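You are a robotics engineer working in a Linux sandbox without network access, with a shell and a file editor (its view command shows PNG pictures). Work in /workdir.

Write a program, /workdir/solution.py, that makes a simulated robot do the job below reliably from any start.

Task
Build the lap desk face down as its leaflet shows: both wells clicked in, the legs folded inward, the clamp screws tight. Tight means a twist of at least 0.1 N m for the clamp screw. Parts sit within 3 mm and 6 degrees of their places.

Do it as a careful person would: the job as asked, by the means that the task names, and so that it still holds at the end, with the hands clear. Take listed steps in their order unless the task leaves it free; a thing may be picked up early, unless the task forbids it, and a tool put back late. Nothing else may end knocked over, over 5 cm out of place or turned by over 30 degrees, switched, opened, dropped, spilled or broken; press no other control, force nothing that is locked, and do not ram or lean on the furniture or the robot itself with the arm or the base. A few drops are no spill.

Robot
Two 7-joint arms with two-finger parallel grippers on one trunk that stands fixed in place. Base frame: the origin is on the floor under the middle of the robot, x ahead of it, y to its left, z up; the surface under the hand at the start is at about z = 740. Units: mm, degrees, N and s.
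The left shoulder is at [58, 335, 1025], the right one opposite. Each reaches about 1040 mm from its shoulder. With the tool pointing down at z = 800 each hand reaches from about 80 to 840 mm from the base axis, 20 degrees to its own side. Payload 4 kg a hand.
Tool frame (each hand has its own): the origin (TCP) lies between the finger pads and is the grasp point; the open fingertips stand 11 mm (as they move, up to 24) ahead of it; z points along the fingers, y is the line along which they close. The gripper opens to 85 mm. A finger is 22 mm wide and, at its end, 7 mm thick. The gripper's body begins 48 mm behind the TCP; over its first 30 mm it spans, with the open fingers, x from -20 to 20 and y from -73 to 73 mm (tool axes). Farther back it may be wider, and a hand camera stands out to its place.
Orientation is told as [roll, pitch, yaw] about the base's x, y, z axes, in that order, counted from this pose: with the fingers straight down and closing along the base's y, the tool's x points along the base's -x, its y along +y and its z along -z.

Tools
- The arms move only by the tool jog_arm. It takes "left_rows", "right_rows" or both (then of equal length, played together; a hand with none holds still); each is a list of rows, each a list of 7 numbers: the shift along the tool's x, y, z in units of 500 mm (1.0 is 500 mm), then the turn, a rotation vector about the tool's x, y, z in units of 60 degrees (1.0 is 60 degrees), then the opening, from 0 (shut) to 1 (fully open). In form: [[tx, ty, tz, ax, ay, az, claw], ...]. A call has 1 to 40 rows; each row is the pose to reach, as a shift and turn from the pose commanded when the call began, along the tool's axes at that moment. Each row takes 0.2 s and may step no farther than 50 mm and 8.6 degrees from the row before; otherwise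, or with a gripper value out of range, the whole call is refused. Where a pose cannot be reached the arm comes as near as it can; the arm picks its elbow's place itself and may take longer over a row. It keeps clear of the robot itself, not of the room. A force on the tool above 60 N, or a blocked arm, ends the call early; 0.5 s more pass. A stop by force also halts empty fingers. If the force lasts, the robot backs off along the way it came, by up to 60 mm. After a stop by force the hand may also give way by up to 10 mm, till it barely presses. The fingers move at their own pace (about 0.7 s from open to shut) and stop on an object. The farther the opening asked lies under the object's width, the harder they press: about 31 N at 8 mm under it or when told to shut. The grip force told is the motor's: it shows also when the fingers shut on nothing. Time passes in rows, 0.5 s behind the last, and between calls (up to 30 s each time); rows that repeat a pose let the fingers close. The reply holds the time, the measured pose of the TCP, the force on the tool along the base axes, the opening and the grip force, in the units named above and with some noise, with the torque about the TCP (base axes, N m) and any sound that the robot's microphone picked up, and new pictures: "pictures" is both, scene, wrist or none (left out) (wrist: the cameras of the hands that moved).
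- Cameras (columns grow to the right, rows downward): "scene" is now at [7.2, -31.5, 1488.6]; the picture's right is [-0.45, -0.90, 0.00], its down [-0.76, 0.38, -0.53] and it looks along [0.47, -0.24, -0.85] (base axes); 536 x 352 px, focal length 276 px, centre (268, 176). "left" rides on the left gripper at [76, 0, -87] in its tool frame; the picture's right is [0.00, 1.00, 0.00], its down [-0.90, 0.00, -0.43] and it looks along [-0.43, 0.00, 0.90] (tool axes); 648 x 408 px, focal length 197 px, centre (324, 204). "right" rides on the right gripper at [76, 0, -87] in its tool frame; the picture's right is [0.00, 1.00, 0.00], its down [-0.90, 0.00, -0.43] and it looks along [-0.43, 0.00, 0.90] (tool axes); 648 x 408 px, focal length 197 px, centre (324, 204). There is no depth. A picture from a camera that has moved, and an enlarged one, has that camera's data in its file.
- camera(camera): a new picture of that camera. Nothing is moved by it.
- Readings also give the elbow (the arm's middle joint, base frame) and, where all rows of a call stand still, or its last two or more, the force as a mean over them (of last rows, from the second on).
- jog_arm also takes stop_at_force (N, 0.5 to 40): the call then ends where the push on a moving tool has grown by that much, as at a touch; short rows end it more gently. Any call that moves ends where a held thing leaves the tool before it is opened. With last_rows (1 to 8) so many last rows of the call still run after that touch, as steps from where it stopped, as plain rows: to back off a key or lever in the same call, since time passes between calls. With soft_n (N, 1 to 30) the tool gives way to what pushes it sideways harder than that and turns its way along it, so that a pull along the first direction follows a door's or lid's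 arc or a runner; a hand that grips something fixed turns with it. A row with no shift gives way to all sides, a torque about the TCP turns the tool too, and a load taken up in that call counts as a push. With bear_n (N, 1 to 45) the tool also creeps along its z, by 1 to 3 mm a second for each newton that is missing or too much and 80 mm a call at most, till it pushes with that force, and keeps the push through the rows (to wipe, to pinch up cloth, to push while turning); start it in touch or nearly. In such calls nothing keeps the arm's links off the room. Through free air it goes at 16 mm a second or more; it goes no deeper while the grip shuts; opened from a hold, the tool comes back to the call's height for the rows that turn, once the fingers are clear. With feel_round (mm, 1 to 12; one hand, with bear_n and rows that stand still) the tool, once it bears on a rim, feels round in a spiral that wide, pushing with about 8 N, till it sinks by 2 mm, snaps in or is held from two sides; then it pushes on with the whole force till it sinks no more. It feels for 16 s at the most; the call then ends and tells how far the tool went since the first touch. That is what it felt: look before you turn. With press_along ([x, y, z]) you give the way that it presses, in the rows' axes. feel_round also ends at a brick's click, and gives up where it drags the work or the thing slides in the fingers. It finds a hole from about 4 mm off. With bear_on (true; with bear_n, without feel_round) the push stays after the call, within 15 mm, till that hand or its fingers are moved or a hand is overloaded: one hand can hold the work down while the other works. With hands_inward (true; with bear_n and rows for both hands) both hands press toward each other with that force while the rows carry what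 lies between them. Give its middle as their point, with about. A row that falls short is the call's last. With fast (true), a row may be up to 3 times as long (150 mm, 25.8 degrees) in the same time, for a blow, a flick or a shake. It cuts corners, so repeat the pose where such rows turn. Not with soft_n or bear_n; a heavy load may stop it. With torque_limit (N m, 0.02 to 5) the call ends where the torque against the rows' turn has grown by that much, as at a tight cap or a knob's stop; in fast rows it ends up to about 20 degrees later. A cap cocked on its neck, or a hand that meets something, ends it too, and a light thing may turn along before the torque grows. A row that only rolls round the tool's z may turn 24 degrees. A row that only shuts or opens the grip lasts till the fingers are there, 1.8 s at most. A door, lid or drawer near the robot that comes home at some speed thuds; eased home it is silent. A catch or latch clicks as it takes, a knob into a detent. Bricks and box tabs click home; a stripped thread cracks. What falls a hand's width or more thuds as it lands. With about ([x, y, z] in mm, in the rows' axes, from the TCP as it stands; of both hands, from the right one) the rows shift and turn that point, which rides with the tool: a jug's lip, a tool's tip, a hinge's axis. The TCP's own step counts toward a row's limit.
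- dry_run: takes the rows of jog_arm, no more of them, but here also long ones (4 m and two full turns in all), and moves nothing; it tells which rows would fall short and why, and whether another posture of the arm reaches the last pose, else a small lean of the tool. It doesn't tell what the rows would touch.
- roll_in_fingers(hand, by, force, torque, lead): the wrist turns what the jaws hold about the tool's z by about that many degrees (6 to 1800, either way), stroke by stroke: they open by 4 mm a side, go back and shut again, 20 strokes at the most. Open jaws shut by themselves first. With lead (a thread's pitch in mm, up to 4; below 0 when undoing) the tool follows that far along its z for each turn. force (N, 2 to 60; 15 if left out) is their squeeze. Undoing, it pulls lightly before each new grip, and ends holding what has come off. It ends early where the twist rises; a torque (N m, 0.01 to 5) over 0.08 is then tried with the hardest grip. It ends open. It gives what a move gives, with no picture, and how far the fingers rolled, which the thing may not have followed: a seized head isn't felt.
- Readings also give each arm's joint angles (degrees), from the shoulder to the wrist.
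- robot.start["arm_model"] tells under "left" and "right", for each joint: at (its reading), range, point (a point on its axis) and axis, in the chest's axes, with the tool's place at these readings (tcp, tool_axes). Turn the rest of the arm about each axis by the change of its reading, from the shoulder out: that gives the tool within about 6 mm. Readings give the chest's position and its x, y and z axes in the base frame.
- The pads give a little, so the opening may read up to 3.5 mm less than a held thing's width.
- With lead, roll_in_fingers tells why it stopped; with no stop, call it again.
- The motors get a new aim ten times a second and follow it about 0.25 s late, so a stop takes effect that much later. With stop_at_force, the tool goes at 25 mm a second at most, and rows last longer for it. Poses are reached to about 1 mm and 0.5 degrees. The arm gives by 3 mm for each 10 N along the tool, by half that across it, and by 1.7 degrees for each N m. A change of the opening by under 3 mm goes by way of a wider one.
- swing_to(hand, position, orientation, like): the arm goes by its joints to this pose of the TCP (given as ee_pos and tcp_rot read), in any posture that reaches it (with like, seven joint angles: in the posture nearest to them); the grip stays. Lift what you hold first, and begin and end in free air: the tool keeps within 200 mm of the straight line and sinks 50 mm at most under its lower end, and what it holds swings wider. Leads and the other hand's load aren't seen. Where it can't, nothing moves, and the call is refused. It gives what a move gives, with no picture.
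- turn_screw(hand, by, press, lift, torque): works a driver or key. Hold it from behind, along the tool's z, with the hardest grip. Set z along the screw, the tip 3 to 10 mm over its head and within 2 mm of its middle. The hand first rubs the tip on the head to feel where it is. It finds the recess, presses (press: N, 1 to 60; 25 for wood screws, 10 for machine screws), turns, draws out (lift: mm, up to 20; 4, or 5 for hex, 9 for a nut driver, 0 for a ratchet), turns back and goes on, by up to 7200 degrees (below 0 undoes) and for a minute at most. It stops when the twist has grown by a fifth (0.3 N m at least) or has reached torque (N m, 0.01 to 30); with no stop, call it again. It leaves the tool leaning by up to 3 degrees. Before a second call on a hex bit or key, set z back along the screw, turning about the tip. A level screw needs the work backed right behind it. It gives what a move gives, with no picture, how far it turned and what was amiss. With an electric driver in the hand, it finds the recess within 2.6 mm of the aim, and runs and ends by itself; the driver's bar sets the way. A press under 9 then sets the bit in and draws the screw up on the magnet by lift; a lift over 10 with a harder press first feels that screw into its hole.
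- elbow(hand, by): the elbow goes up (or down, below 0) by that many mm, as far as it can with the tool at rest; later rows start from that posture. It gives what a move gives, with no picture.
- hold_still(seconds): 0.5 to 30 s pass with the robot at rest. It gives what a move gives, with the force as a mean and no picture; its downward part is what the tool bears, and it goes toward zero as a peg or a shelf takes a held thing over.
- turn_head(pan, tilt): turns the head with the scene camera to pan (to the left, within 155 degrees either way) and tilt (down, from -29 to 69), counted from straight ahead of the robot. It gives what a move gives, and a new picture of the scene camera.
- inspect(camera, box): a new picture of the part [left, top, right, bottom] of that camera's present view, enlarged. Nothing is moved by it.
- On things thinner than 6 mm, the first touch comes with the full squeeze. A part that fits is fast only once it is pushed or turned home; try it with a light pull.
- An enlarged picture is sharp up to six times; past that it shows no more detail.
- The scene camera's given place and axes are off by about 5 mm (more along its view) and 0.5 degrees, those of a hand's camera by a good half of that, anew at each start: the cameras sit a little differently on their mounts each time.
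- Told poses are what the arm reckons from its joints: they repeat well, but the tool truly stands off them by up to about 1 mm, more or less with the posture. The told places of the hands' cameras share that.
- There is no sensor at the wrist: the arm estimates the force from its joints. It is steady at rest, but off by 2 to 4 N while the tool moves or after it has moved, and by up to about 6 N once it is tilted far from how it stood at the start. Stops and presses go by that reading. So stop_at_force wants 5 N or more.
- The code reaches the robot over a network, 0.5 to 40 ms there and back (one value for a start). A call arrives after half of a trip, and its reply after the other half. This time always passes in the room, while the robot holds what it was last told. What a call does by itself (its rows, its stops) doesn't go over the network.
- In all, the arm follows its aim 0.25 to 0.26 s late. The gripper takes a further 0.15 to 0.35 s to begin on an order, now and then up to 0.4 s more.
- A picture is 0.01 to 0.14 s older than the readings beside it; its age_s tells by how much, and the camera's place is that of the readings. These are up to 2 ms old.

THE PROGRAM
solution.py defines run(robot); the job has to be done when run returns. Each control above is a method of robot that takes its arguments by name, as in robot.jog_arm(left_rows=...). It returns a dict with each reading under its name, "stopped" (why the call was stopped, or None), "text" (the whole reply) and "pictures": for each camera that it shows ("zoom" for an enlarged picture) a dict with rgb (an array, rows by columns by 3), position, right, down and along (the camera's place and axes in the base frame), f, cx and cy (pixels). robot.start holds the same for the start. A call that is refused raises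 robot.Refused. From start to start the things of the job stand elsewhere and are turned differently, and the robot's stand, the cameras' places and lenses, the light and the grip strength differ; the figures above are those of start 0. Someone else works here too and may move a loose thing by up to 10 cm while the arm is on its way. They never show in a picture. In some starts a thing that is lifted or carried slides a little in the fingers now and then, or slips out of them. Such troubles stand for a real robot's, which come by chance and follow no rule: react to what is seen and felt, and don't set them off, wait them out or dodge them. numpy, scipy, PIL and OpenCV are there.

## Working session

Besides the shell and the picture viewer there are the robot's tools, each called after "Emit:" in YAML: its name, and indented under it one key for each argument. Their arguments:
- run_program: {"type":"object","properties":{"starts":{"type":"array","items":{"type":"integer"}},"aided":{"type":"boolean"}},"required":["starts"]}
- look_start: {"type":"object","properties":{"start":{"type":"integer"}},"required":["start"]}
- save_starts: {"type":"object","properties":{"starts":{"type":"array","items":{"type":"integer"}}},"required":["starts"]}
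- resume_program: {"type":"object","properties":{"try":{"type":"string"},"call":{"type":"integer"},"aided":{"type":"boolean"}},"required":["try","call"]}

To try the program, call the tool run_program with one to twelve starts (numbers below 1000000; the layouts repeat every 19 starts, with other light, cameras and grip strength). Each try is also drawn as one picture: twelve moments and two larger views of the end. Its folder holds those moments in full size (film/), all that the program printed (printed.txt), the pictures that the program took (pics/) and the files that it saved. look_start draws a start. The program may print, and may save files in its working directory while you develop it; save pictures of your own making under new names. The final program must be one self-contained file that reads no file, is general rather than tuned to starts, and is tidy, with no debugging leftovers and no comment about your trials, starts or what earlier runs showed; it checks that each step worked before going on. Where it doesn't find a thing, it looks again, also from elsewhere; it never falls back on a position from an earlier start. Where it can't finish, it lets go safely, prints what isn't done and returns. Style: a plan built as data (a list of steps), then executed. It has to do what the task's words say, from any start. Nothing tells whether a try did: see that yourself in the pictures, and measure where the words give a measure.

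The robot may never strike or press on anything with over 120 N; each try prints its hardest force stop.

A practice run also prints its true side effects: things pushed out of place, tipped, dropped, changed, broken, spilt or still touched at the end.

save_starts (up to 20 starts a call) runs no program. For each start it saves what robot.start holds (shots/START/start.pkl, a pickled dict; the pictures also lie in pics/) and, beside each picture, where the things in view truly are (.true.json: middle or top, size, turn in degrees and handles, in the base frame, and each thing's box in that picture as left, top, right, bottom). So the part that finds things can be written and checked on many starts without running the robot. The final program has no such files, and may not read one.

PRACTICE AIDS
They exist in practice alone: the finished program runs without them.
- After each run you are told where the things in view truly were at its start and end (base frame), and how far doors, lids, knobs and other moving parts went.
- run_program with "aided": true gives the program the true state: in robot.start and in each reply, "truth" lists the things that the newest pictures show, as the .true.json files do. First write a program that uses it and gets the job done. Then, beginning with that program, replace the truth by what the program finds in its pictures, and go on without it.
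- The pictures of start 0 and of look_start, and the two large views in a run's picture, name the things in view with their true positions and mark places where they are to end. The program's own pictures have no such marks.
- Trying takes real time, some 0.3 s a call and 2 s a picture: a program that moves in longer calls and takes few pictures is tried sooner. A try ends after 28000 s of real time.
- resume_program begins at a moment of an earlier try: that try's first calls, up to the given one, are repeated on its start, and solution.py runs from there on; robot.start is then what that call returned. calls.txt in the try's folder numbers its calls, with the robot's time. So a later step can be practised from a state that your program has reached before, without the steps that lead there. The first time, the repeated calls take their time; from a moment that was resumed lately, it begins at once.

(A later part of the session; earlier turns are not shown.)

```bash
cd /workdir && cat src/a_geom.py src/b_parts.py src/c_vision.py
```

```text
"""Builds the lap desk face down: wells, legs, clamps, screws.

The head camera finds the parts. The hand cameras, calibrated on the board, measure each
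part before it is gripped, again in the fingers, and once more in its place.
Units are mm, degrees and N. A pose is a 4 x 4 matrix.
"""
import itertools
from contextlib import suppress
from dataclasses import dataclass, field
from functools import cache, cached_property, partial
from operator import itemgetter

import cv2
import numpy as np
from scipy import ndimage, optimize
from scipy.spatial.transform import Rotation

TABLE = 740.0
WORK_AREA = np.array([[190.0, -570.0], [880.0, 430.0]])


class Trouble(Exception):
    """A step did not go as planned."""


# ------------------------------------------------------------------------------- geometry

def pose(x=0.0, y=0.0, z=0.0, yaw=0.0, pitch=0.0, roll=0.0):
    angles = np.radians([yaw, pitch, roll])
    (cy, cp, cr), (sy, sp, sr) = np.cos(angles), np.sin(angles)
    return np.array([[cy * cp, cy * sp * sr - sy * cr, cy * sp * cr + sy * sr, x],
                     [sy * cp, sy * sp * sr + cy * cr, sy * sp * cr - cy * sr, y],
                     [-sp, cp * sr, cp * cr, z], [0, 0, 0, 1]])


def heading(T):
    """A pose's turn about the vertical, told by its y axis."""
    return np.degrees(np.arctan2(-T[0, 1], T[1, 1]))


def shifted(T, x=0.0, y=0.0, z=0.0):
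    T = T.copy()
    T[:3, 3] += x, y, z
    return T


def about(pivot, change, T):
    """Pose T after a change that is given in the pivot's frame."""
    return pivot @ change @ inv(pivot) @ T


def apply(T, points):
    return np.asarray(points, float) @ T[:3, :3].T + T[:3, 3]


def wrap(angle, period=360.0):
    return (angle + period / 2) % period - period / 2


def turn_between(A, B):
    """The rotation vector from pose A to pose B, in A's axes."""
    return Rotation.from_matrix(A[:3, :3].T @ B[:3, :3]).as_rotvec(degrees=True)


def apart(A, B):
    """The distance and the angle between two poses."""
    return norm(A[:3, 3] - B[:3, 3]), norm(turn_between(A, B))


def between(A, B, share):
    """The pose that lies a share of the way from A to B."""
    T = pose(*apply(inv(A), B[:3, 3]) * share)
    T[:3, :3] = Rotation.from_rotvec(turn_between(A, B) * share, degrees=True).as_matrix()
    return A @ T


def prism(a, b, r, *levels, x=0.0, y=0.0):
    """A rectangle of half sides a, b and corner radius r round (x, y), at each level."""
    arc = np.linspace(0, np.pi / 2, 1 if r == 0 else int(3 + 2 * r ** 0.5))
    return np.array([(x + sx * (a - r) + r * np.cos(t), y + sy * (b - r) + r * np.sin(t), z)
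                     for k, (sx, sy) in enumerate([(1, 1), (-1, 1), (-1, -1), (1, -1)])
                     for t in arc + k * np.pi / 2 for z in levels])


def lathe(*rings, x=0.0, y=0.0):
    """An upright round body, given as (radius, level) pairs."""
    return np.vstack([prism(r, r, r, z, x=x, y=y) for r, z in rings])


def rod(start, end, r, z):
    """A level round bar."""
    dx, dy = np.subtract(end, start)
    along = pose(*start, z, yaw=np.degrees(np.arctan2(dy, dx)), pitch=90)
    return apply(along, lathe((r, 0), (r, np.hypot(dx, dy))))


def disc(radius):
    return cv2.getStructuringElement(cv2.MORPH_ELLIPSE, (2 * int(radius) + 1,) * 2)


norm, inv, first = np.linalg.norm, np.linalg.inv, itemgetter(0)
DOWN = pose(pitch=180)


# ---------------------------------------------------------------------------------- parts

@dataclass(eq=False)
class Kind:
    """A sort of part. Its frame has the origin under its middle, as it stands in the desk."""
    name: str
    solids: list                                # convex bodies that make up its outline
    tone: str                                   # how it stands out from the table
    period: int                                 # it looks the same after this turn (0: any)
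    count: int = 1
    marks: list = field(default_factory=list)   # bodies or curves that are seen within it
    fine: list = field(default_factory=list)    # curves that are seen only from close by
    least: float = 0.45                         # the share of it that a close look has to find

    def __post_init__(self):
        self.points = np.vstack(self.solids)
        self.height = self.points[:, 2].max()
        self.radius = norm(self.points[:, :2], axis=1).max()
        self.outlines = [self.solids] + self.marks
        self.part, self.tumble, self.ways = self, np.eye(4), [self]

    def fallen(self, tumble, fine):
        """The same part as it lies after tipping over; `tumble` is its pose in the new frame."""
        way = Kind(self.name, [apply(tumble, solid) for solid in self.solids], self.tone, 360,
                   fine=[apply(tumble, curve) for curve in fine], least=0.38)
        way.part, way.tumble = self, tumble
        self.ways.append(way)
        return way

    def middle(self, T):
        return apply(T, (0, 0, self.height / 2))

    def patch(self, margin):
        """Points just over the ground that the part covers, and a margin round it."""
        (x, y, _), (u, v, _) = self.points.min(axis=0) - margin, self.points.max(axis=0) + margin
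        return np.mgrid[x:u:7, y:v:7, 1:2].reshape(3, -1).T

    def alike(self, T):
        """All poses in which the part looks as it does at T."""
        return [T @ pose(yaw=yaw) for yaw in range(0, 360, self.period or 15)]


@dataclass(eq=False)
class Thing:
    kind: Kind
    T: np.ndarray
    sureness: float = 1.0


def bearing(end, side):
    """The pair of blocks, with peg and cheeks, that takes a leg's hinge bar."""
    y = 52 * side
    return [prism(7.13, 10.43, 0, 12, 21.9, x=127.3 * end, y=y),
            lathe((3, 21.9), (3, 29.5), x=127.4 * end, y=y),
            prism(7.7, 13.47, 0, 12, 21.9, x=153.4 * end, y=y),
            *(prism(7.7, 1.43, 0, 12, 25.15, x=153.4 * end, y=y + d) for d in (-12.04, 12.04))]


def leg_bars():
    bend = np.radians([0, 30, 60, 90])
    path = [(sx * 52 + 8 * np.cos(t), sy * 74 + 8 * np.sin(t))
            for k, (sx, sy) in enumerate([(1, 1), (-1, 1), (-1, -1), (1, -1)])
            for t in bend + k * np.pi / 2]
    return [rod(a, b, 5, 5) for a, b in zip(path, path[1:] + path[:1])]


def ridge(radius, level, spread, count):
    """The stretch of a ring round a screw that is on top when the screw lies."""
    return np.array([(-radius * np.cos(t), radius * np.sin(t), level)
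                     for t in np.linspace(-spread, spread, count)])


CORNERS = list(itertools.product((1, -1), repeat=2))
RUBBER_FEET = [rod((60, 38 * side), (60, 66 * side), 5.4, 5) for side in (1, -1)]
FOOT_ENDS = [np.array([(60 + 5.3 * np.sin(t), y, 5 + 5.3 * np.cos(t))
                       for t in np.linspace(-1, 1, 40)]) for y in (-66, -38, 38, 66)]
SCREW_RIDGES = [ridge(2.8, z + 0.5, 0.7, 6) for z in range(1, 15)]
SCREW_RIDGES += [ridge(5.35, z, 1.2, 20) for z in (16.1, 19.3)]
BOARD_RIM = prism(170, 110, 20, 0, 12)
BOARD_HOLES = [lathe((24.35, 12), x=77.4), prism(12.3, 42.2, 6.3, 12, x=-78)]

BOARD = Kind("board", [prism(166.2, 106.3, 18, 12)], "green", 360,
             marks=[BOARD_HOLES] + [bearing(*corner) for corner in CORNERS])
PEN_WELL = Kind("pen well", [lathe((21.8, 0), (23.1, 1.5), (23.1, 9)),
                             lathe((28, 8.8), (28, 10.8)),
                             lathe((23, 10), (23, 25), (21.5, 26.5))], "grey", 0, least=0.65)
CRAYON_WELL = Kind("crayon well", [prism(12, 42, 6, 1, 9.5), prism(16, 46, 10, 9.2, 10.4),
                                   np.vstack([prism(11.6, 41.5, 5.6, 10),
                                              prism(10.6, 40.5, 4.7, 23.7)])],
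                   "pink", 180, least=0.65)
LEG = Kind("leg", leg_bars(), "busy", 360, 2, FOOT_ENDS)
CLAMP = Kind("clamp", [prism(19.9, 9.88, 0, 0, 8.6)], "grey", 180, 4,
             [[lathe((3.52, 8.6), x=x) for x in (-12.55, 12.55)]])
SCREW = Kind("screw", [lathe((2.1, 0), (2.9, 0.8), (2.9, 16.1)),
                       lathe((5.35, 16.1), (5.35, 19.3), (4.35, 20.65))], "busy", 0, 4,
             [[lathe((4.35, 20.65))], [lathe((2.87, 20.65))]])
LYING_SCREW = SCREW.fallen(pose(-10, 0, 2.6, pitch=80.5), SCREW_RIDGES)
SCREW_HEAD = Kind("screw head", SCREW.solids[1:], "busy", 0, 4, SCREW.marks)
PARTS = LEG, CRAYON_WELL, PEN_WELL, CLAMP, SCREW


# --------------------------------------------------------------------------------- vision

def camera_pose(picture):
    T = pose(*picture["position"])
    axes = np.transpose([picture["right"], picture["down"], picture["along"]])
    T[:3, :3] = Rotation.from_matrix(axes).as_matrix()
    return T


def projection(lens, camera):
    f, u, v = lens["f"], lens["cx"] - 0.5, lens["cy"] - 0.5
    return [[f, 0, u], [0, f, v], [0, 0, 1]] @ inv(camera)[:3]


def project(lens, camera, points):
    q = apply(projection(lens, camera), points)
    return q[:, :2] / np.maximum(q[:, 2:], 1)


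class View:
    """Pictures redrawn as seen straight down from their camera's place, `scale` px to a mm."""

    def __init__(self, pictures, camera, low, high, level, scale):
        self.camera, self.eye = camera, camera[:3, 3]
        self.low, self.level, self.scale = np.asarray(low, float), level, scale
        columns, rows = ((high - self.low) * scale).astype(int)
        to_table = np.array([[1 / scale, 0, low[0]], [0, 1 / scale, low[1]], [0, 0, level],
                             [0, 0, 1]])
        self.rgb = np.zeros((rows, columns, 3), np.float32)
        weight = np.zeros((rows, columns), np.float32)
        for picture in pictures:
            warp = partial(cv2.warpPerspective, M=projection(picture, camera) @ to_table,
                           dsize=(columns, rows), flags=cv2.INTER_CUBIC | cv2.WARP_INVERSE_MAP,
                           borderMode=cv2.BORDER_REPLICATE)
            ramps = [np.minimum(np.arange(n), np.arange(n)[::-1]) for n in picture["rgb"].shape[:2]]
            inset = warp(np.float32(np.minimum.outer(*ramps))).clip(1e-3, 30)
            self.rgb += inset[..., None] * warp(np.float32(picture["rgb"])).clip(0, 255)
            weight += inset
        self.rgb /= weight[..., None]
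        self.seen = np.uint8(weight > 2)

    def px(self, points):
        spread = (self.eye[2] - self.level) / np.maximum(self.eye[2] - points[..., 2:], 5)
        return (self.eye[:2] + (points[..., :2] - self.eye[:2]) * spread - self.low) * self.scale

    def point(self, uv, z):
        ray = np.asarray(uv) / self.scale + self.low - self.eye[:2]
        xy = self.eye[:2] + ray * (self.eye[2] - z) / (self.eye[2] - self.level)
        return np.concatenate([xy, np.full_like(xy[..., :1], z)], axis=-1)

    def across(self, points, others):
        """How far points lie from their counterparts at the most, across the line of sight."""
        rays = points - self.eye
        return (norm(np.cross(rays, others - points), axis=1) / norm(rays, axis=1)).max()

    def cover(self, solids, T, margin=0.0):
        """The pixels that solids at pose T take up."""
        mask = np.zeros_like(self.seen)
        for solid in solids:
            fill(mask, self.px(apply(T, solid)))
        return cv2.dilate(mask, disc(margin * self.scale)) > 0

    def hide(self, solids, T, margin):
        self.seen[self.cover(solids, T, margin)] = 0

    @cached_property
    def tones(self):
        """From 0 to 1, how far each pixel has a certain look, with the table as the norm."""
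        seen = self.seen > 0
        red, green, blue = np.moveaxis(np.log(cv2.GaussianBlur(self.rgb, (0, 0), 1) + 8), 2, 0)
        warm, cool = (c - green - np.median((c - green)[seen]) for c in (red, blue))
        shade = np.percentile(red[seen], 60) - red
        slope = norm(np.gradient(red + green + blue), axis=0) * self.scale / 3
        plain = np.minimum((cool - 0.15) / 0.1, (-warm - 0.03) / 0.05)
        tones = dict(dark=(shade - 0.5) / 0.4,
                     grey=np.minimum(np.maximum(plain, (shade - 0.9) / 0.2), (shade - 0.15) / 0.1),
                     white=np.minimum(plain, (0.25 - shade) / 0.1),
                     pink=(warm - 0.3) / 0.2,
                     green=np.minimum((-warm - 0.12) / 0.08, (0.26 - cool) / 0.1) * (shade < 0.35),
                     wood=(0.2 - np.hypot(warm, cool)) / 0.1,
                     busy=(slope - 1.5 * np.median(slope[seen]) - 0.005) / 0.03)
        return {name: np.float32(tone.clip(0, 1)) for name, tone in tones.items()}

    @cached_property
    def edges(self):
        """Each pixel's edge as a complex number: its strength, and twice its direction."""
        doubled = np.zeros(self.seen.shape, np.complex64)
        for colour in cv2.split(self.rgb):
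            down, right = np.gradient(np.log(cv2.GaussianBlur(colour, (0, 0), 1) + 20))
            doubled += (right + 1j * down) ** 2 / 3
        return doubled / (abs(doubled) + 1e-4) ** 0.8


def fill(mask, uv, value=1):
    hull = cv2.convexHull(np.float32(uv.clip(-2e4, 2e4)))
    cv2.fillConvexPoly(mask, np.int32(hull * 16), float(value), shift=4)


def silhouette(view, solids, T):
    """The points on a curve, or on the joint outline of solids, and their normals in the view."""
    if isinstance(solids, np.ndarray):
        tangent = np.gradient(view.px(apply(T, solids)), axis=0)
        return solids, tangent[:, ::-1] * [1, -1] / norm(tangent, axis=1, keepdims=True)
    hulls = []
    for solid in solids:
        uv = view.px(apply(T, solid))
        order = cv2.convexHull(np.float32(uv), returnPoints=False)[:, 0]
        side = np.roll(uv[order], -1, axis=0) - uv[order]
        length = norm(side, axis=1)
        order, side, length = (a[length > 1e-2] for a in (order, side, length))
        hulls.append((solid[order], uv[order], side[:, ::-1] * [1, -1] / length[:, None], length))
    points, normals = [], []
    for corners, uv, normal, length in hulls:
        run = np.r_[0, np.cumsum(length)]
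        at = np.interp(np.arange(1, run[-1], 3), run, np.arange(len(run)))
        k = at.astype(int)
        spots = corners[k] + (np.roll(corners, -1, axis=0) - corners)[k] * (at - k)[:, None]
        outside = view.px(apply(T, spots)) + normal[k]
        free = np.ones(len(k), bool)
        for _, other, out, _ in hulls:
            if other is not uv:
                free &= (outside @ out.T - (other * out).sum(axis=1)).max(axis=1) > 0
        points.append(spots[free])
        normals.append(normal[k][free])
    return np.vstack(points), np.vstack(normals)


def sample(image, uv):
    return cv2.remap(image, np.float32(uv), None, cv2.INTER_LINEAR)


def visible_outline(view, outlines, T, open_to_view):
    """The outlines' points that can be seen, with their normals and pixels."""
    points, normals = map(np.vstack, zip(*(silhouette(view, s, T) for s in outlines)))
    uv = view.px(apply(T, points))
    beside = uv[:, None] + normals[:, None] * np.array([[-2], [2]])
    shown = sample(open_to_view, beside).min(axis=1) > 0
    return points[shown], normals[shown], uv[shown]


def slide(view, outlines, T, span, open_to_view, rail):
    """Shifts the outlines by up to `span` to where they meet most edges: (merit, pose).

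    With a rail, they are shifted only along its x axis.
    """
    points, normals, uv = visible_outline(view, outlines, T, open_to_view)
    if not len(points):
        return 0.0, T
    far, uv = int(span * view.scale), np.round(uv).astype(int)
    (u, v), (width, height) = uv.min(axis=0), np.ptp(uv, axis=0) + 1
    wanted = np.zeros((height, width), np.complex64)
    wanted[uv[:, 1] - v, uv[:, 0] - u] = (normals @ [1, 1j]) ** 2
    window = np.ix_(np.arange(v - far, v + height + far).clip(0, len(view.seen) - 1),
                    np.arange(u - far, u + width + far).clip(0, len(view.seen.T) - 1))
    edges = view.edges[window] * open_to_view[window]
    merit = cv2.matchTemplate(*(np.dstack([z.real, z.imag]) for z in (edges, wanted)), cv2.TM_CCORR)
    if rail is not None:
        aside = (np.dstack(np.indices(merit.shape)[::-1]) - far) @ rail[:2, 1]
        merit[abs(aside) > 1.2 * view.scale] = 0
    _, best, _, at = cv2.minMaxLoc(merit)
    middle = apply(T, points.mean(axis=0))
    there = view.point(view.px(middle) + at - far, middle[2])
    return best / len(points), shifted(T, *(there - middle))


def find_edges(view, outlines, T, reach, open_to_view):
    """For each visible outline point: the point, its normal, the nearby edge and its clarity."""
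    points, normals, uv = visible_outline(view, outlines, T, open_to_view)
    if not len(points):
        return points, normals, uv, np.zeros(0)
    steps = np.arange(-reach - 3, reach + 3.1, 0.5)
    line = uv[:, None] + normals[:, None] * steps[:, None]
    along = (normals[:, ::-1] * [1, -1])[:, None]
    profile = sum(sample(view.rgb, line + k * along) for k in (-1.5, -0.5, 0.5, 1.5)) / 4
    slope = 2 * norm(ndimage.gaussian_filter1d(profile, 1.6, axis=1, order=1), axis=2)
    peak = (slope >= np.roll(slope, 1, 1)) & (slope >= np.roll(slope, -1, 1))
    peak &= (abs(steps) <= reach) & (sample(open_to_view, line) > 0)
    merit = peak * np.sqrt(slope) * np.exp(-(steps / reach) ** 2)
    row, k = np.arange(len(uv)), merit.argmax(axis=1)
    a, b, c = (slope[row, k + d] for d in (-1, 0, 1))
    offset = steps[k] + 0.25 * (a - c) / np.minimum(a - 2 * b + c, -1e-6) * peak[row, k]
    clarity = ((b - 2) / (2 + 0.06 * profile[row, k].mean(axis=1))).clip(0, 1) * peak[row, k]
    return points, normals, uv + normals * offset[:, None], clarity


def unhidden(view, hidden):
    mask = np.pad(view.seen[1:-1, 1:-1], 1)
    for thing in hidden:
        mask[view.cover(thing.kind.solids, thing.T, 1.2)] = 0
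    return mask


def fit(views, masks, outlines, place, spread, reaches=(7, 5, 4, 3, 2.5, 2)):
    """Lays the outlines at place(x, view) onto the views' edges.

    `spread` is how far each number of x is expected to be from 0. Gives x and the share of
    the outline that was found.
    """
    spread = np.asarray(spread, float)
    free = np.flatnonzero(spread)
    x = np.zeros(len(spread))

    def misses(x):
        return np.concatenate([((v.px(apply(place(x, v), points)) - uv) * normals).sum(axis=1)
                               for v, (points, normals, uv, _) in zip(views, edges)])

    for reach in reaches:
        edges = [find_edges(v, outlines, place(x, v), reach, m) for v, m in zip(views, masks)]
        clarity = np.concatenate([e[3] for e in edges])
        if clarity.sum() < 6:
            return x, 0.0
        miss = misses(x)
        J = np.transpose([(misses(x + 0.01 * np.eye(len(x))[i]) - miss) / 0.01 for i in free])
        step = np.zeros(len(free))
        for _ in range(6):
            weight = clarity / (reach ** 2 + 9 * (miss + J @ step) ** 2)
            step = -np.linalg.solve((J.T * weight) @ J + np.diag(spread[free] ** -2),
                                    (J.T * weight) @ miss + x[free] / spread[free] ** 2)
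        x[free] += step
    return x, float(np.mean(clarity * (abs(misses(x)) < 1.2)))


def refine(views, kind, guesses, span, spread, hand=None, hidden=()):
    """A part's pose within `span` of one of the guesses, and the share of it that was found.

    `spread` holds x, y, z, yaw, pitch, roll in the base's axes, or those of a hand that holds it.
    """
    masks = [unhidden(view, hidden) for view in views]
    outlines = kind.outlines + (kind.fine if views[0].scale > 3 and hand is None else [])
    _, T = max((slide(views[0], outlines, T, span, masks[0], hand) for T in guesses), key=first)
    pivot = np.eye(4) if hand is None else hand.copy()
    pivot[:3, 3] = kind.middle(T)
    x, score = fit(views, masks, outlines, lambda x, _: about(pivot, pose(*x), T), spread)
    return about(pivot, pose(*x), T), score


def clearer(expected, rival):
    """Of two fits the expected one, unless its rival is clearly better."""
    return rival if rival[1] > expected[1] + 0.1 else expected


def calibrate(views, board, board_spread, hidden):
    """The board's pose, the camera's offset from its told place, and the share found."""
    def place(x, view):
        return view.camera @ inv(view.camera @ pose(*x[:6])) @ board @ pose(*x[6:])

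    def misses(x):
        return np.r_[np.ravel([apply(place(x, view) - T, BOARD.points[::6])
                               for view, T in zip(views, apparent)]), x / spread]

    spread = np.array((4, 4, 5, 0.4, 0.4, 0.4) + board_spread)
    apparent = []
    for view in views:
        guesses = [board @ pose(z=z * (view.eye[2] - TABLE), yaw=yaw)
                   for z in (-0.02, -0.01, 0, 0.01, 0.02) for yaw in (-1, 0, 1)]
        apparent.append(refine([view], BOARD, guesses, 35, (5, 5, 8, 2, 0.4, 0.4),
                               hidden=hidden)[0])
    rough = optimize.least_squares(misses, np.zeros(len(spread))).x
    x, score = fit(views, [unhidden(view, hidden) for view in views], BOARD.outlines,
                   lambda x, view: place(rough + x, view), spread, (3, 2, 1.5))
    return board @ pose(*(rough + x)[6:]), pose(*(rough + x)[:6]), score
```

```bash
cd /workdir && cat src/d_arm.py src/e_survey.py src/f_plan.py
```

```text
# ----------------------------------------------------------------------------------- arms

def fingertips(gap):
    """How far the fingertips stand ahead of the TCP."""
    return np.interp(gap, (0, 11, 24, 40, 50, 68, 85), (23.7, 24.2, 23.6, 22.2, 20.4, 16.4, 10.7))


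def fingers(gap):
    """The fingers and their linkage, as solids in the tool frame."""
    tip, face = fingertips(gap), gap / 2
    pad = [(11.2, face, face + 7.5, z) for z in (tip, tip - 38)]
    back = [(7.5, face + 7, face + 14.5, tip - 9), (13.5, face + 7, face + 26, tip - 38)]
    link = [(15, face + 1, face + 28, tip - 36), (20, face + 1, face + 30, tip - 42),
            (20, 3, 75, -78)]
    return [np.array([(sx * x, side * y, z) for x, inner, outer, z in sections
                      for sx in (1, -1) for y in (inner, outer)])
            for sections in (pad, back, link) for side in (1, -1)] + [prism(38, 38, 30, -68, -80)]


@cache
def hand_points(gap):
    """Points on the outside of the hand and wrist, in the tool frame."""
    tip, face = fingertips(gap), gap / 2
    ridges = [(11, face, tip), (11, face + 4, tip), (11, face + 7.5, tip),
              (8, face + 15, tip - 8), (11, face + 20, tip - 22), (14, face + 26, tip - 36),
              (20, 73, -50)] + [(11, face + 4, tip - back) for back in (8, 16, 24)]
    return np.vstack([[(x * half, side * y, z) for half, y, z in ridges
                       for x in np.linspace(-1, 1, 5) for side in (1, -1)],
                      prism(28, 28, 0, -72, -130, x=85), lathe((47, -75), (47, -300))[::5]])


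def enlarge(robot, camera, picture, low, high):
    """A new picture of the pixels from low to high of a camera's whole picture."""
    full = np.array(picture["rgb"].shape[1::-1])
    size = full * np.clip(((high - low) / full).max(), 1 / 6, 1)
    corner = np.clip((low + high - size) / 2, 0, full - size)
    box = np.r_[corner, corner + size].astype(int).tolist()
    return robot.inspect(camera=camera, box=box)["pictures"]["zoom"]


@dataclass
class Load:
    """A part in the fingers."""
    kind: Kind
    T: np.ndarray       # its pose in the tool frame
    width: float
    origin: np.ndarray  # where it was taken from


class Arm:
    """One arm with its gripper and its camera."""

    def __init__(self, robot, name, sounds):
        self.robot, self.name, self.side = robot, name, 1 if name == "left" else -1
        model = robot.start["arm_model"][name]
        chain = np.array([*model["point"][1:6:2], model["tcp"]])
        self.upper, self.fore, self.hand = norm(np.diff(chain, axis=0), axis=1)
        self.shoulder = chain[0] + robot.start["chest position"]
        self.signs = np.array([-self.side, 1, self.side, 1, self.side, 1, self.side])
        self.home = pose(480, 365 * self.side, TABLE + 440, yaw=-90) @ DOWN
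        self.load, self.calibrated, self.sounds = None, False, sounds
        self.read(robot.start)
        self.opening = min(self.gap, 85)
        self.lens = robot.camera(camera=name)["pictures"][name]
        self.mount = inv(self.T) @ camera_pose(self.lens)

    def read(self, reply, aim=None):
        """Takes in a reply's readings and notices when the load is gone.

        Rows count from the pose last commanded, so that is kept as long as the arm follows it.
        """
        self.reply = reply
        self.T = pose(*self.reading("ee_pos"), *self.reading("tcp_rot")[::-1]) @ DOWN
        self.gap = self.reading("finger_gap")
        self.stopped = reply.get("stopped") or ""
        self.sounds += [(sound, self.T) for sound in ("snap", "pop") if sound in reply["text"]]
        follows = aim is not None and not self.stopped and max(apart(aim, self.T)) < 2.5
        self.aim = aim if follows else self.T
        if self.load and ("left the tool" in self.stopped or self.gap < self.load.width - 3):
            lost, self.load = self.load, None
            raise Trouble(f"the {lost.kind.name} slipped out of the fingers")

    def reading(self, name):
        return self.reply[f"{self.name}_{name}"]

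    def posture(self, T):
        """The joint angles that come nearest to T with the elbow on top."""
        wrist = apply(T, (0, 0, -self.hand)) - self.shoulder
        bend = (wrist @ wrist - self.upper ** 2 - self.fore ** 2) / (2 * self.upper * self.fore)
        pan, elbow = np.arctan2(wrist[1], wrist[0]), np.arccos(bend.clip(-1, 1))
        lift = np.arccos(wrist[2] / norm(wrist)) - np.arctan2(self.fore * np.sin(elbow),
                                                              self.upper + self.fore * bend)
        W = pose(yaw=np.degrees(pan), pitch=np.degrees(lift + elbow)).T @ T
        return np.degrees([pan, lift, 0, elbow, np.arctan2(W[1, 2], W[0, 2]),
                           np.arccos(W[2, 2].clip(-1, 1)), np.arctan2(-W[2, 1], W[2, 0])])

    def strain(self, T):
        """How awkward a pose is: 0 when it is easy, infinite when it is out of reach."""
        q = self.posture(T)
        if not (16 < q[3] < 143 and abs(q[4]) < 100 and 15 < q[5] < 113 and abs(q[6]) < 163):
            return np.inf
        return max(0, 36 - q[3], q[3] - 138, abs(q[6]) - 150) / 5

    def jog(self, offsets, **options):
        """Plays poses that are given in the present tool frame."""
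        rows = [[*(T[:3, 3] / 500), *(turn_between(np.eye(4), T) / 60), self.opening / 85]
                for T in offsets]
        reply = self.robot.jog_arm(**{f"{self.name}_rows": np.array(rows).tolist()}, **options)
        self.read(reply, self.aim @ offsets[-1])

    def line(self, goal, step, rest=0, **options):
        """Goes straight toward a pose, `step` mm a row, and stays for `rest` more rows."""
        distance, angle = apart(self.aim, goal)
        count = int(np.clip(max(distance / step, angle / 7) + 1, 1, 40 - rest))
        shares = np.r_[np.arange(1, count + 1) / count, [1] * rest]
        self.jog([inv(self.aim) @ between(self.aim, goal, share) for share in shares], **options)

    def expect(self, goal):
        distance, angle = apart(self.T, goal)
        if self.stopped or distance > 12 or angle > 5:
            raise Trouble(f"the {self.name} hand did not get there: {self.stopped or 'too far'}")

    def move(self, goal):
        """Goes straight to a pose through free air; short swings keep the elbow on top."""
        count = int(apart(self.aim, goal)[1] / 13)
        for T in [between(self.aim, goal, k / count) for k in range(1, count + 1)]:
            if self.strain(T) < np.inf:
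                self.swing(T)
        self.line(goal, 25, rest=2)
        self.expect(goal)

    def feel(self, goal, step, force=7):
        """Goes toward a pose; tells whether it touched something on the way."""
        self.line(goal, step, stop_at_force=force)
        return bool(self.stopped)

    def swing(self, goal):
        angles = Rotation.from_matrix((goal @ DOWN)[:3, :3]).as_euler("xyz", degrees=True)
        self.read(self.robot.swing_to(hand=self.name, position=goal[:3, 3].tolist(),
                                      orientation=angles.tolist(),
                                      like=(self.signs * self.posture(goal)).tolist()), goal)
        self.expect(goal)

    def roll(self, angle, step=23):
        """Turns the hand about its own axis; above 0 is the way that tightens."""
        turns = np.linspace(0, angle, int(abs(angle) / step) + 2)[1:]
        self.jog([pose(yaw=turn) for turn in turns])

    def open_to(self, gap):
        if abs(gap - self.opening) > 0.5:
            self.opening = gap
            self.jog([np.eye(4)] * 2)

    def view(self, picture, points, margin, scale=None):
        """The surroundings of some points in a picture of this hand, without its fingers."""
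        camera = self.T @ self.mount
        eye, middle = camera[:3, 3], points.mean(axis=0)
        flat = (eye + (points - eye) * (middle[2] - eye[2]) / (points[:, 2:] - eye[2]))[:, :2]
        view = View([picture], camera, flat.min(axis=0) - margin, flat.max(axis=0) + margin,
                    middle[2], scale or 0.9 * picture["f"] / norm(middle - eye))
        view.hide(fingers(self.gap), self.T, 0.8 if self.calibrated else 12)
        return view

    def look_around(self, spot, radius, scale):
        picture = self.robot.camera(camera=self.name)["pictures"][self.name]
        return self.view(picture, np.array([spot]), radius, scale)

    def look_at(self, points, margin):
        """An enlarged view of some points."""
        around = (points[:, None] + prism(margin, margin, margin, 0)[::3]).reshape(-1, 3)
        uv = project(self.lens, self.T @ self.mount, around)
        picture = enlarge(self.robot, self.name, self.lens, uv.min(axis=0), uv.max(axis=0))
        return self.view(picture, points, margin)


# --------------------------------------------------------------------------------- survey

def photograph(robot, name, lens, camera):
    """Enlarged pictures that together show the work area."""
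    area = prism(*np.ptp(WORK_AREA, axis=0) / 2, 0, TABLE) + [*WORK_AREA.mean(axis=0), 0]
    uv = project(lens, camera, area).clip(0, lens["rgb"].shape[1::-1])
    low, high = uv.min(axis=0), uv.max(axis=0)
    size = (high - low) / [2.75, 1.88]
    corners = [low + (high - low - size) * [i, j] for i in (0, 0.5, 1) for j in (0, 1)]
    return [enlarge(robot, name, lens, corner, corner + size) for corner in corners]


def overview(pictures, camera):
    return View(pictures, camera, *WORK_AREA, TABLE + 5, 1.2)


def scan(view, kind, count):
    """Rough poses at which a part on the table matches its tone best."""
    shrink = 1.0 if kind.radius < 30 else 0.5
    scale = view.scale * shrink
    tone = cv2.resize(view.tones[kind.tone] * view.seen, None, fx=shrink, fy=shrink,
                      interpolation=cv2.INTER_AREA)
    middle = view.point(ndimage.center_of_mass(view.seen)[::-1], TABLE + kind.height / 2)
    half = int((kind.radius + kind.height + 10) * scale)
    best, yaws = np.zeros_like(tone), np.zeros_like(tone)
    for yaw in np.arange(0, np.clip(kind.period, 1, 180), min(20, 280 / kind.radius)):
        T, body = pose(*middle[:2], TABLE, yaw=yaw), np.zeros((2 * half + 1,) * 2, np.uint8)
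        for solid in kind.solids:
            fill(body, (view.px(apply(T, solid)) - view.px(middle)) * shrink + half)
        match = cv2.filter2D(tone, -1, stencil(body, kind, scale), borderType=cv2.BORDER_CONSTANT)
        yaws[match > best], best = yaw, np.maximum(match, best)
    for _ in range(count):
        _, match, _, at = cv2.minMaxLoc(best)
        if match < 0.2:
            return
        there = view.point((np.array(at) + 0.5) / shrink - 0.5, middle[2])
        yield pose(*there[:2], TABLE, yaw=yaws[at[::-1]])
        cv2.circle(best, at, int(max(14, kind.radius) * scale), -1, -1)


def stencil(body, kind, scale):
    """Weights that compare a body's pixels with a ring round it."""
    gap = 3 if kind.tone == "busy" else 1
    ring = cv2.dilate(body, disc((gap + 6) * scale)) - cv2.dilate(body, disc(gap * scale))
    return np.float32(body / max(body.sum(), 1) - ring / max(ring.sum(), 1))


def examine(view, kind, T, rise=0.0):
    """How surely a resting part is near pose T, from 0 to 1, and its pose."""
    turns = range(0, 360, 15) if kind is LYING_SCREW else [0]
    T, score = refine([view], kind, [T @ pose(yaw=turn) for turn in turns], 5,
                      (3, 3, rise, 8, 0, 0))
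    if kind in (LEG, BOARD):
        sign, tone = (RUBBER_FEET, "dark") if kind is LEG else (BOARD_HOLES[:1], "wood")
        T = max(T, T @ pose(yaw=180), key=lambda T: view.tones[tone][view.cover(sign, T)].sum())
    body = np.uint8(view.cover(kind.solids, T))
    weights = np.minimum(stencil(body, kind, view.scale), view.seen)
    return float((weights * view.tones[kind.tone]).sum()) * score, T


def find_board(view):
    found = [examine(view, BOARD, T, 10) for T in scan(view, BOARD, 1)]
    if not found or found[0][0] < 0.08:
        raise Trouble("the board is not to be seen")
    T = found[0][1]
    return pose(*view.point(view.px(T[:3, 3]), TABLE), yaw=heading(T))


def blobs(mask, radius):
    """The outlines of a mask's patches that are wider than a disc, the largest first."""
    mask = cv2.morphologyEx(np.uint8(mask), cv2.MORPH_OPEN, disc(radius))
    outlines = cv2.findContours(mask, cv2.RETR_EXTERNAL, cv2.CHAIN_APPROX_SIMPLE)[0]
    return sorted(outlines, key=cv2.contourArea, reverse=True)


def find_leaflet(view):
    """The pixels of the leaflet that stands at the back, and of all that is behind it."""
    paper = np.zeros_like(view.seen)
    broad = cv2.morphologyEx(view.seen * (view.tones["wood"] < 0.5), cv2.MORPH_OPEN,
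                             np.ones((141, 1)))
    for outline in blobs(broad | (view.tones["white"] * view.seen > 0.5), 3):
        if cv2.contourArea(outline) > 1500 and outline[..., 0].max() > paper.shape[1] * 0.9:
            fill(paper, outline[:, 0])
    paper[:, -1] = 1
    return np.maximum.accumulate(cv2.dilate(paper, np.ones((41, 7))), axis=1)


class Survey:
    """What overviews show: the table's bounds, the loose parts, and what else stands there.

    The first overview is that of the head. A find is doubted where a close look has failed,
    and where the first survey saw something that is no part of the desk.
    """

    def __init__(self, views, board, fitted, doubted, earlier):
        self.scale, self.board, self.doubted = views[0].scale, board, doubted
        head = views[0]
        rough = (head.tones["wood"] < 0.5) | (head.tones["busy"] > 0.5)
        u, v, _, _ = cv2.boundingRect(blobs(~rough & (head.seen > 0), 4)[0])
        self.front, self.wall, _ = head.point((u, v - 3), TABLE)
        for view in views:
            view.seen[:, :u] = view.seen[:v] = 0
        paper = find_leaflet(head)
        self.back = head.point((paper.any(axis=0).argmax(), 0), TABLE)[0]
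        for view in views:
            face = ndimage.binary_erosion(view.cover(BOARD.solids, board), iterations=4)
            view.seen[(paper > 0) | view.cover([BOARD_RIM], board, 4) & ~face] = 0
            for solids in BOARD.marks:
                view.hide(solids, board, 3)
            for thing in fitted:
                view.hide(thing.kind.solids, thing.T, 3)
        self.loose, self.foreign = [], earlier.foreign if earlier else []
        for kind in PARTS:
            self.find(views, kind, kind.count - sum(thing.kind.part is kind for thing in fitted))
        rough &= (cv2.erode(head.seen, disc(4)) > 0) & ~head.cover([BOARD_RIM], board, 4)
        patches = [outline for outline in blobs(rough, 1) if cv2.contourArea(outline) > 250]
        self.foreign, clutter = self.foreign or patches, np.zeros_like(paper)
        for outline in patches:
            if min(cv2.minAreaRect(outline)[1]) > 14:
                cv2.fillPoly(clutter, [outline], 1)
        clutter = cv2.erode(cv2.dilate(clutter, disc(7)), disc(9))
        self.ground = np.float32(np.maximum(35 * clutter, 5 * paper + 2.5 * paper.cumsum(axis=1)))

    def trust(self, kind, T):
        spot = tuple((T[:2, 3] - WORK_AREA[0]) * self.scale)
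        foreign = any(cv2.pointPolygonTest(outline, spot, True) > -7 for outline in self.foreign)
        doubts = sum(thing.kind.part is kind.part and apart(T, thing.T)[0] < 15
                     for thing in self.doubted)
        return 0.3 ** foreign * 0.6 ** doubts * 0.75 ** (kind is not kind.part)

    def find(self, views, kind, count):
        """Adds the likeliest `count` parts of a kind to the loose ones."""
        if not count:
            return
        found = []
        for view, way in itertools.product(views, kind.ways):
            for T in scan(view, way, 3 * count + (24 if kind is SCREW else 1)):
                middle = way.middle(T)
                if (abs(apply(inv(self.board), middle)) < BOARD_RIM.max(axis=0))[:2].all():
                    T = shifted(T, *view.point(view.px(middle), middle[2] + 12) - middle)
                sureness, T = examine(view, way, T)
                found.append(Thing(way, T, sureness * self.trust(way, T)))
        taken = []
        for thing in sorted(found, key=lambda thing: -thing.sureness):
            if thing.sureness > 0.1 and all(apart(thing.T, other.T)[0] > 15 for other in taken):
                taken.append(thing)
        self.loose += taken[:count]
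        for view, thing in itertools.product(views, taken[:count]):
            view.hide(thing.kind.solids, thing.T, 3)

# ------------------------------------------------------------------------- choosing grasps

HOVER = 46.0


@dataclass
class Grip:
    """A place for the fingertips on a part; they close along its y axis."""
    spot: np.ndarray
    width: float
    slack: float = 2.5      # how much lower a corner of a leaning finger may come
    cost: float = 0.0


GRIPS = {
    PEN_WELL: [Grip(pose(z=14), 46, 2)],
    CRAYON_WELL: [Grip(pose(y=y, z=13, yaw=90), 22, 1.5, abs(y) / 5) for y in (0, -20, 20)],
    LEG: [Grip(pose(-60, y, 1.7, yaw=90), 10, 0.3, abs(y) / 5) for y in (0, -20, 20)]
    + [Grip(pose(-15, y, 1.7), 10, 0.3, 10) for y in (-82, 82)],
    CLAMP: [Grip(pose(0, y, 3.8, yaw=90), 40, cost=abs(y)) for y in (0, -7, 7)]
    + [Grip(pose(x, 0, 3.8), 20, cost=3 + abs(x) / 2) for x in (0, -12, 12)],
    SCREW: [Grip(pose(z=14.5), 10.6, 3.5)],
    LYING_SCREW: [Grip(pose(5.3, 0, 2.5), 10.6, 1.7)]
    + [Grip(pose(0, y, 1.7, yaw=90), 21, 0.9, 8) for y in (0, -5, 5)],
}


@dataclass
class Grasp:
    T: np.ndarray       # the tool's pose in the part's frame
    width: float
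    opening: float
    cost: float


def grasps(thing):
    """The ways to take hold of a loose part."""
    leans = (0, -12, 12, -24, 24, -36, 36) if thing.kind is thing.kind.part else (0, -20, 20, 54)
    for grip, turn, lean, play in itertools.product(
            GRIPS[thing.kind], range(0, 360, 180 if thing.kind.period else 15), leans, (14, 7)):
        sine = np.sin(np.radians(lean))
        along = np.sign(lean) * 11 - grip.slack / sine if 11 * abs(sine) > grip.slack else 0
        T = grip.spot @ pose(yaw=turn, pitch=lean) @ DOWN @ pose(along, 0, -fingertips(grip.width))
        cost = grip.cost + min(abs(lean), 36) / 3 + 14 / play
        yield Grasp(T, grip.width, grip.width + play, cost)


class Terrain:
    """How high things stand on the table, for keeping the hands clear of them."""
    MARGINS = (1, 45), (4, 6), (10, 2)      # distance kept, and the cost of coming nearer

    def __init__(self, survey, board, things):
        self.survey, self.scale = survey, survey.scale
        bodies = [apply(board, solid) for solids in BOARD.outlines for solid in solids]
        bodies += [apply(board, BOARD_RIM)]
        bodies += [apply(thing.T, solid) for thing in things for solid in thing.kind.solids]
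        height = np.zeros_like(survey.ground)
        for body in sorted(bodies, key=lambda body: body[:, 2].max()):
            fill(height, (body[:, :2] - WORK_AREA[0]) * self.scale, body[:, 2].max() - TABLE)
        height = TABLE + np.maximum(height, survey.ground)
        self.maps = [cv2.dilate(height, disc(margin * self.scale)) for margin, _ in self.MARGINS]

    def bare(self, points):
        """Whether these points lie over the bare table."""
        return points[:, 0].min() > self.survey.front + 25 and self.cost(points) < 20

    def cost(self, points):
        """How badly these points are crowded."""
        limit = np.subtract(self.maps[0].shape[::-1], 1)
        u, v = ((points[:, :2] - WORK_AREA[0]) * self.scale).astype(int).clip(0, limit).T
        under = [points[:, 2] < height[v, u] for height in self.maps]
        off_wall = points[:, 1].min() - self.survey.wall
        if off_wall < 8 or (points[under[-1], 2] > TABLE + 45).any():
            return np.inf
        return (sum(hit.any() * cost for hit, (_, cost) in zip(under, self.MARGINS))
                + under[0].sum() + max(0, 30 - off_wall) / 3)


def effort(arm, terrain, T, opening):
    """The cost of bringing a hand down to pose T."""
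    strain = max(arm.strain(T), arm.strain(shifted(T, z=HOVER)))
    return strain if strain == np.inf else strain + terrain.cost(apply(T, hand_points(opening)))


def best_goal(arm, terrain, load, goals):
    """Of some poses for a part in the fingers, the easiest: (cost, pose)."""
    tool = inv(load.T)
    return min(((effort(arm, terrain, goal @ tool, load.width + 8), goal) for goal in goals),
               key=first, default=(np.inf, None))
```

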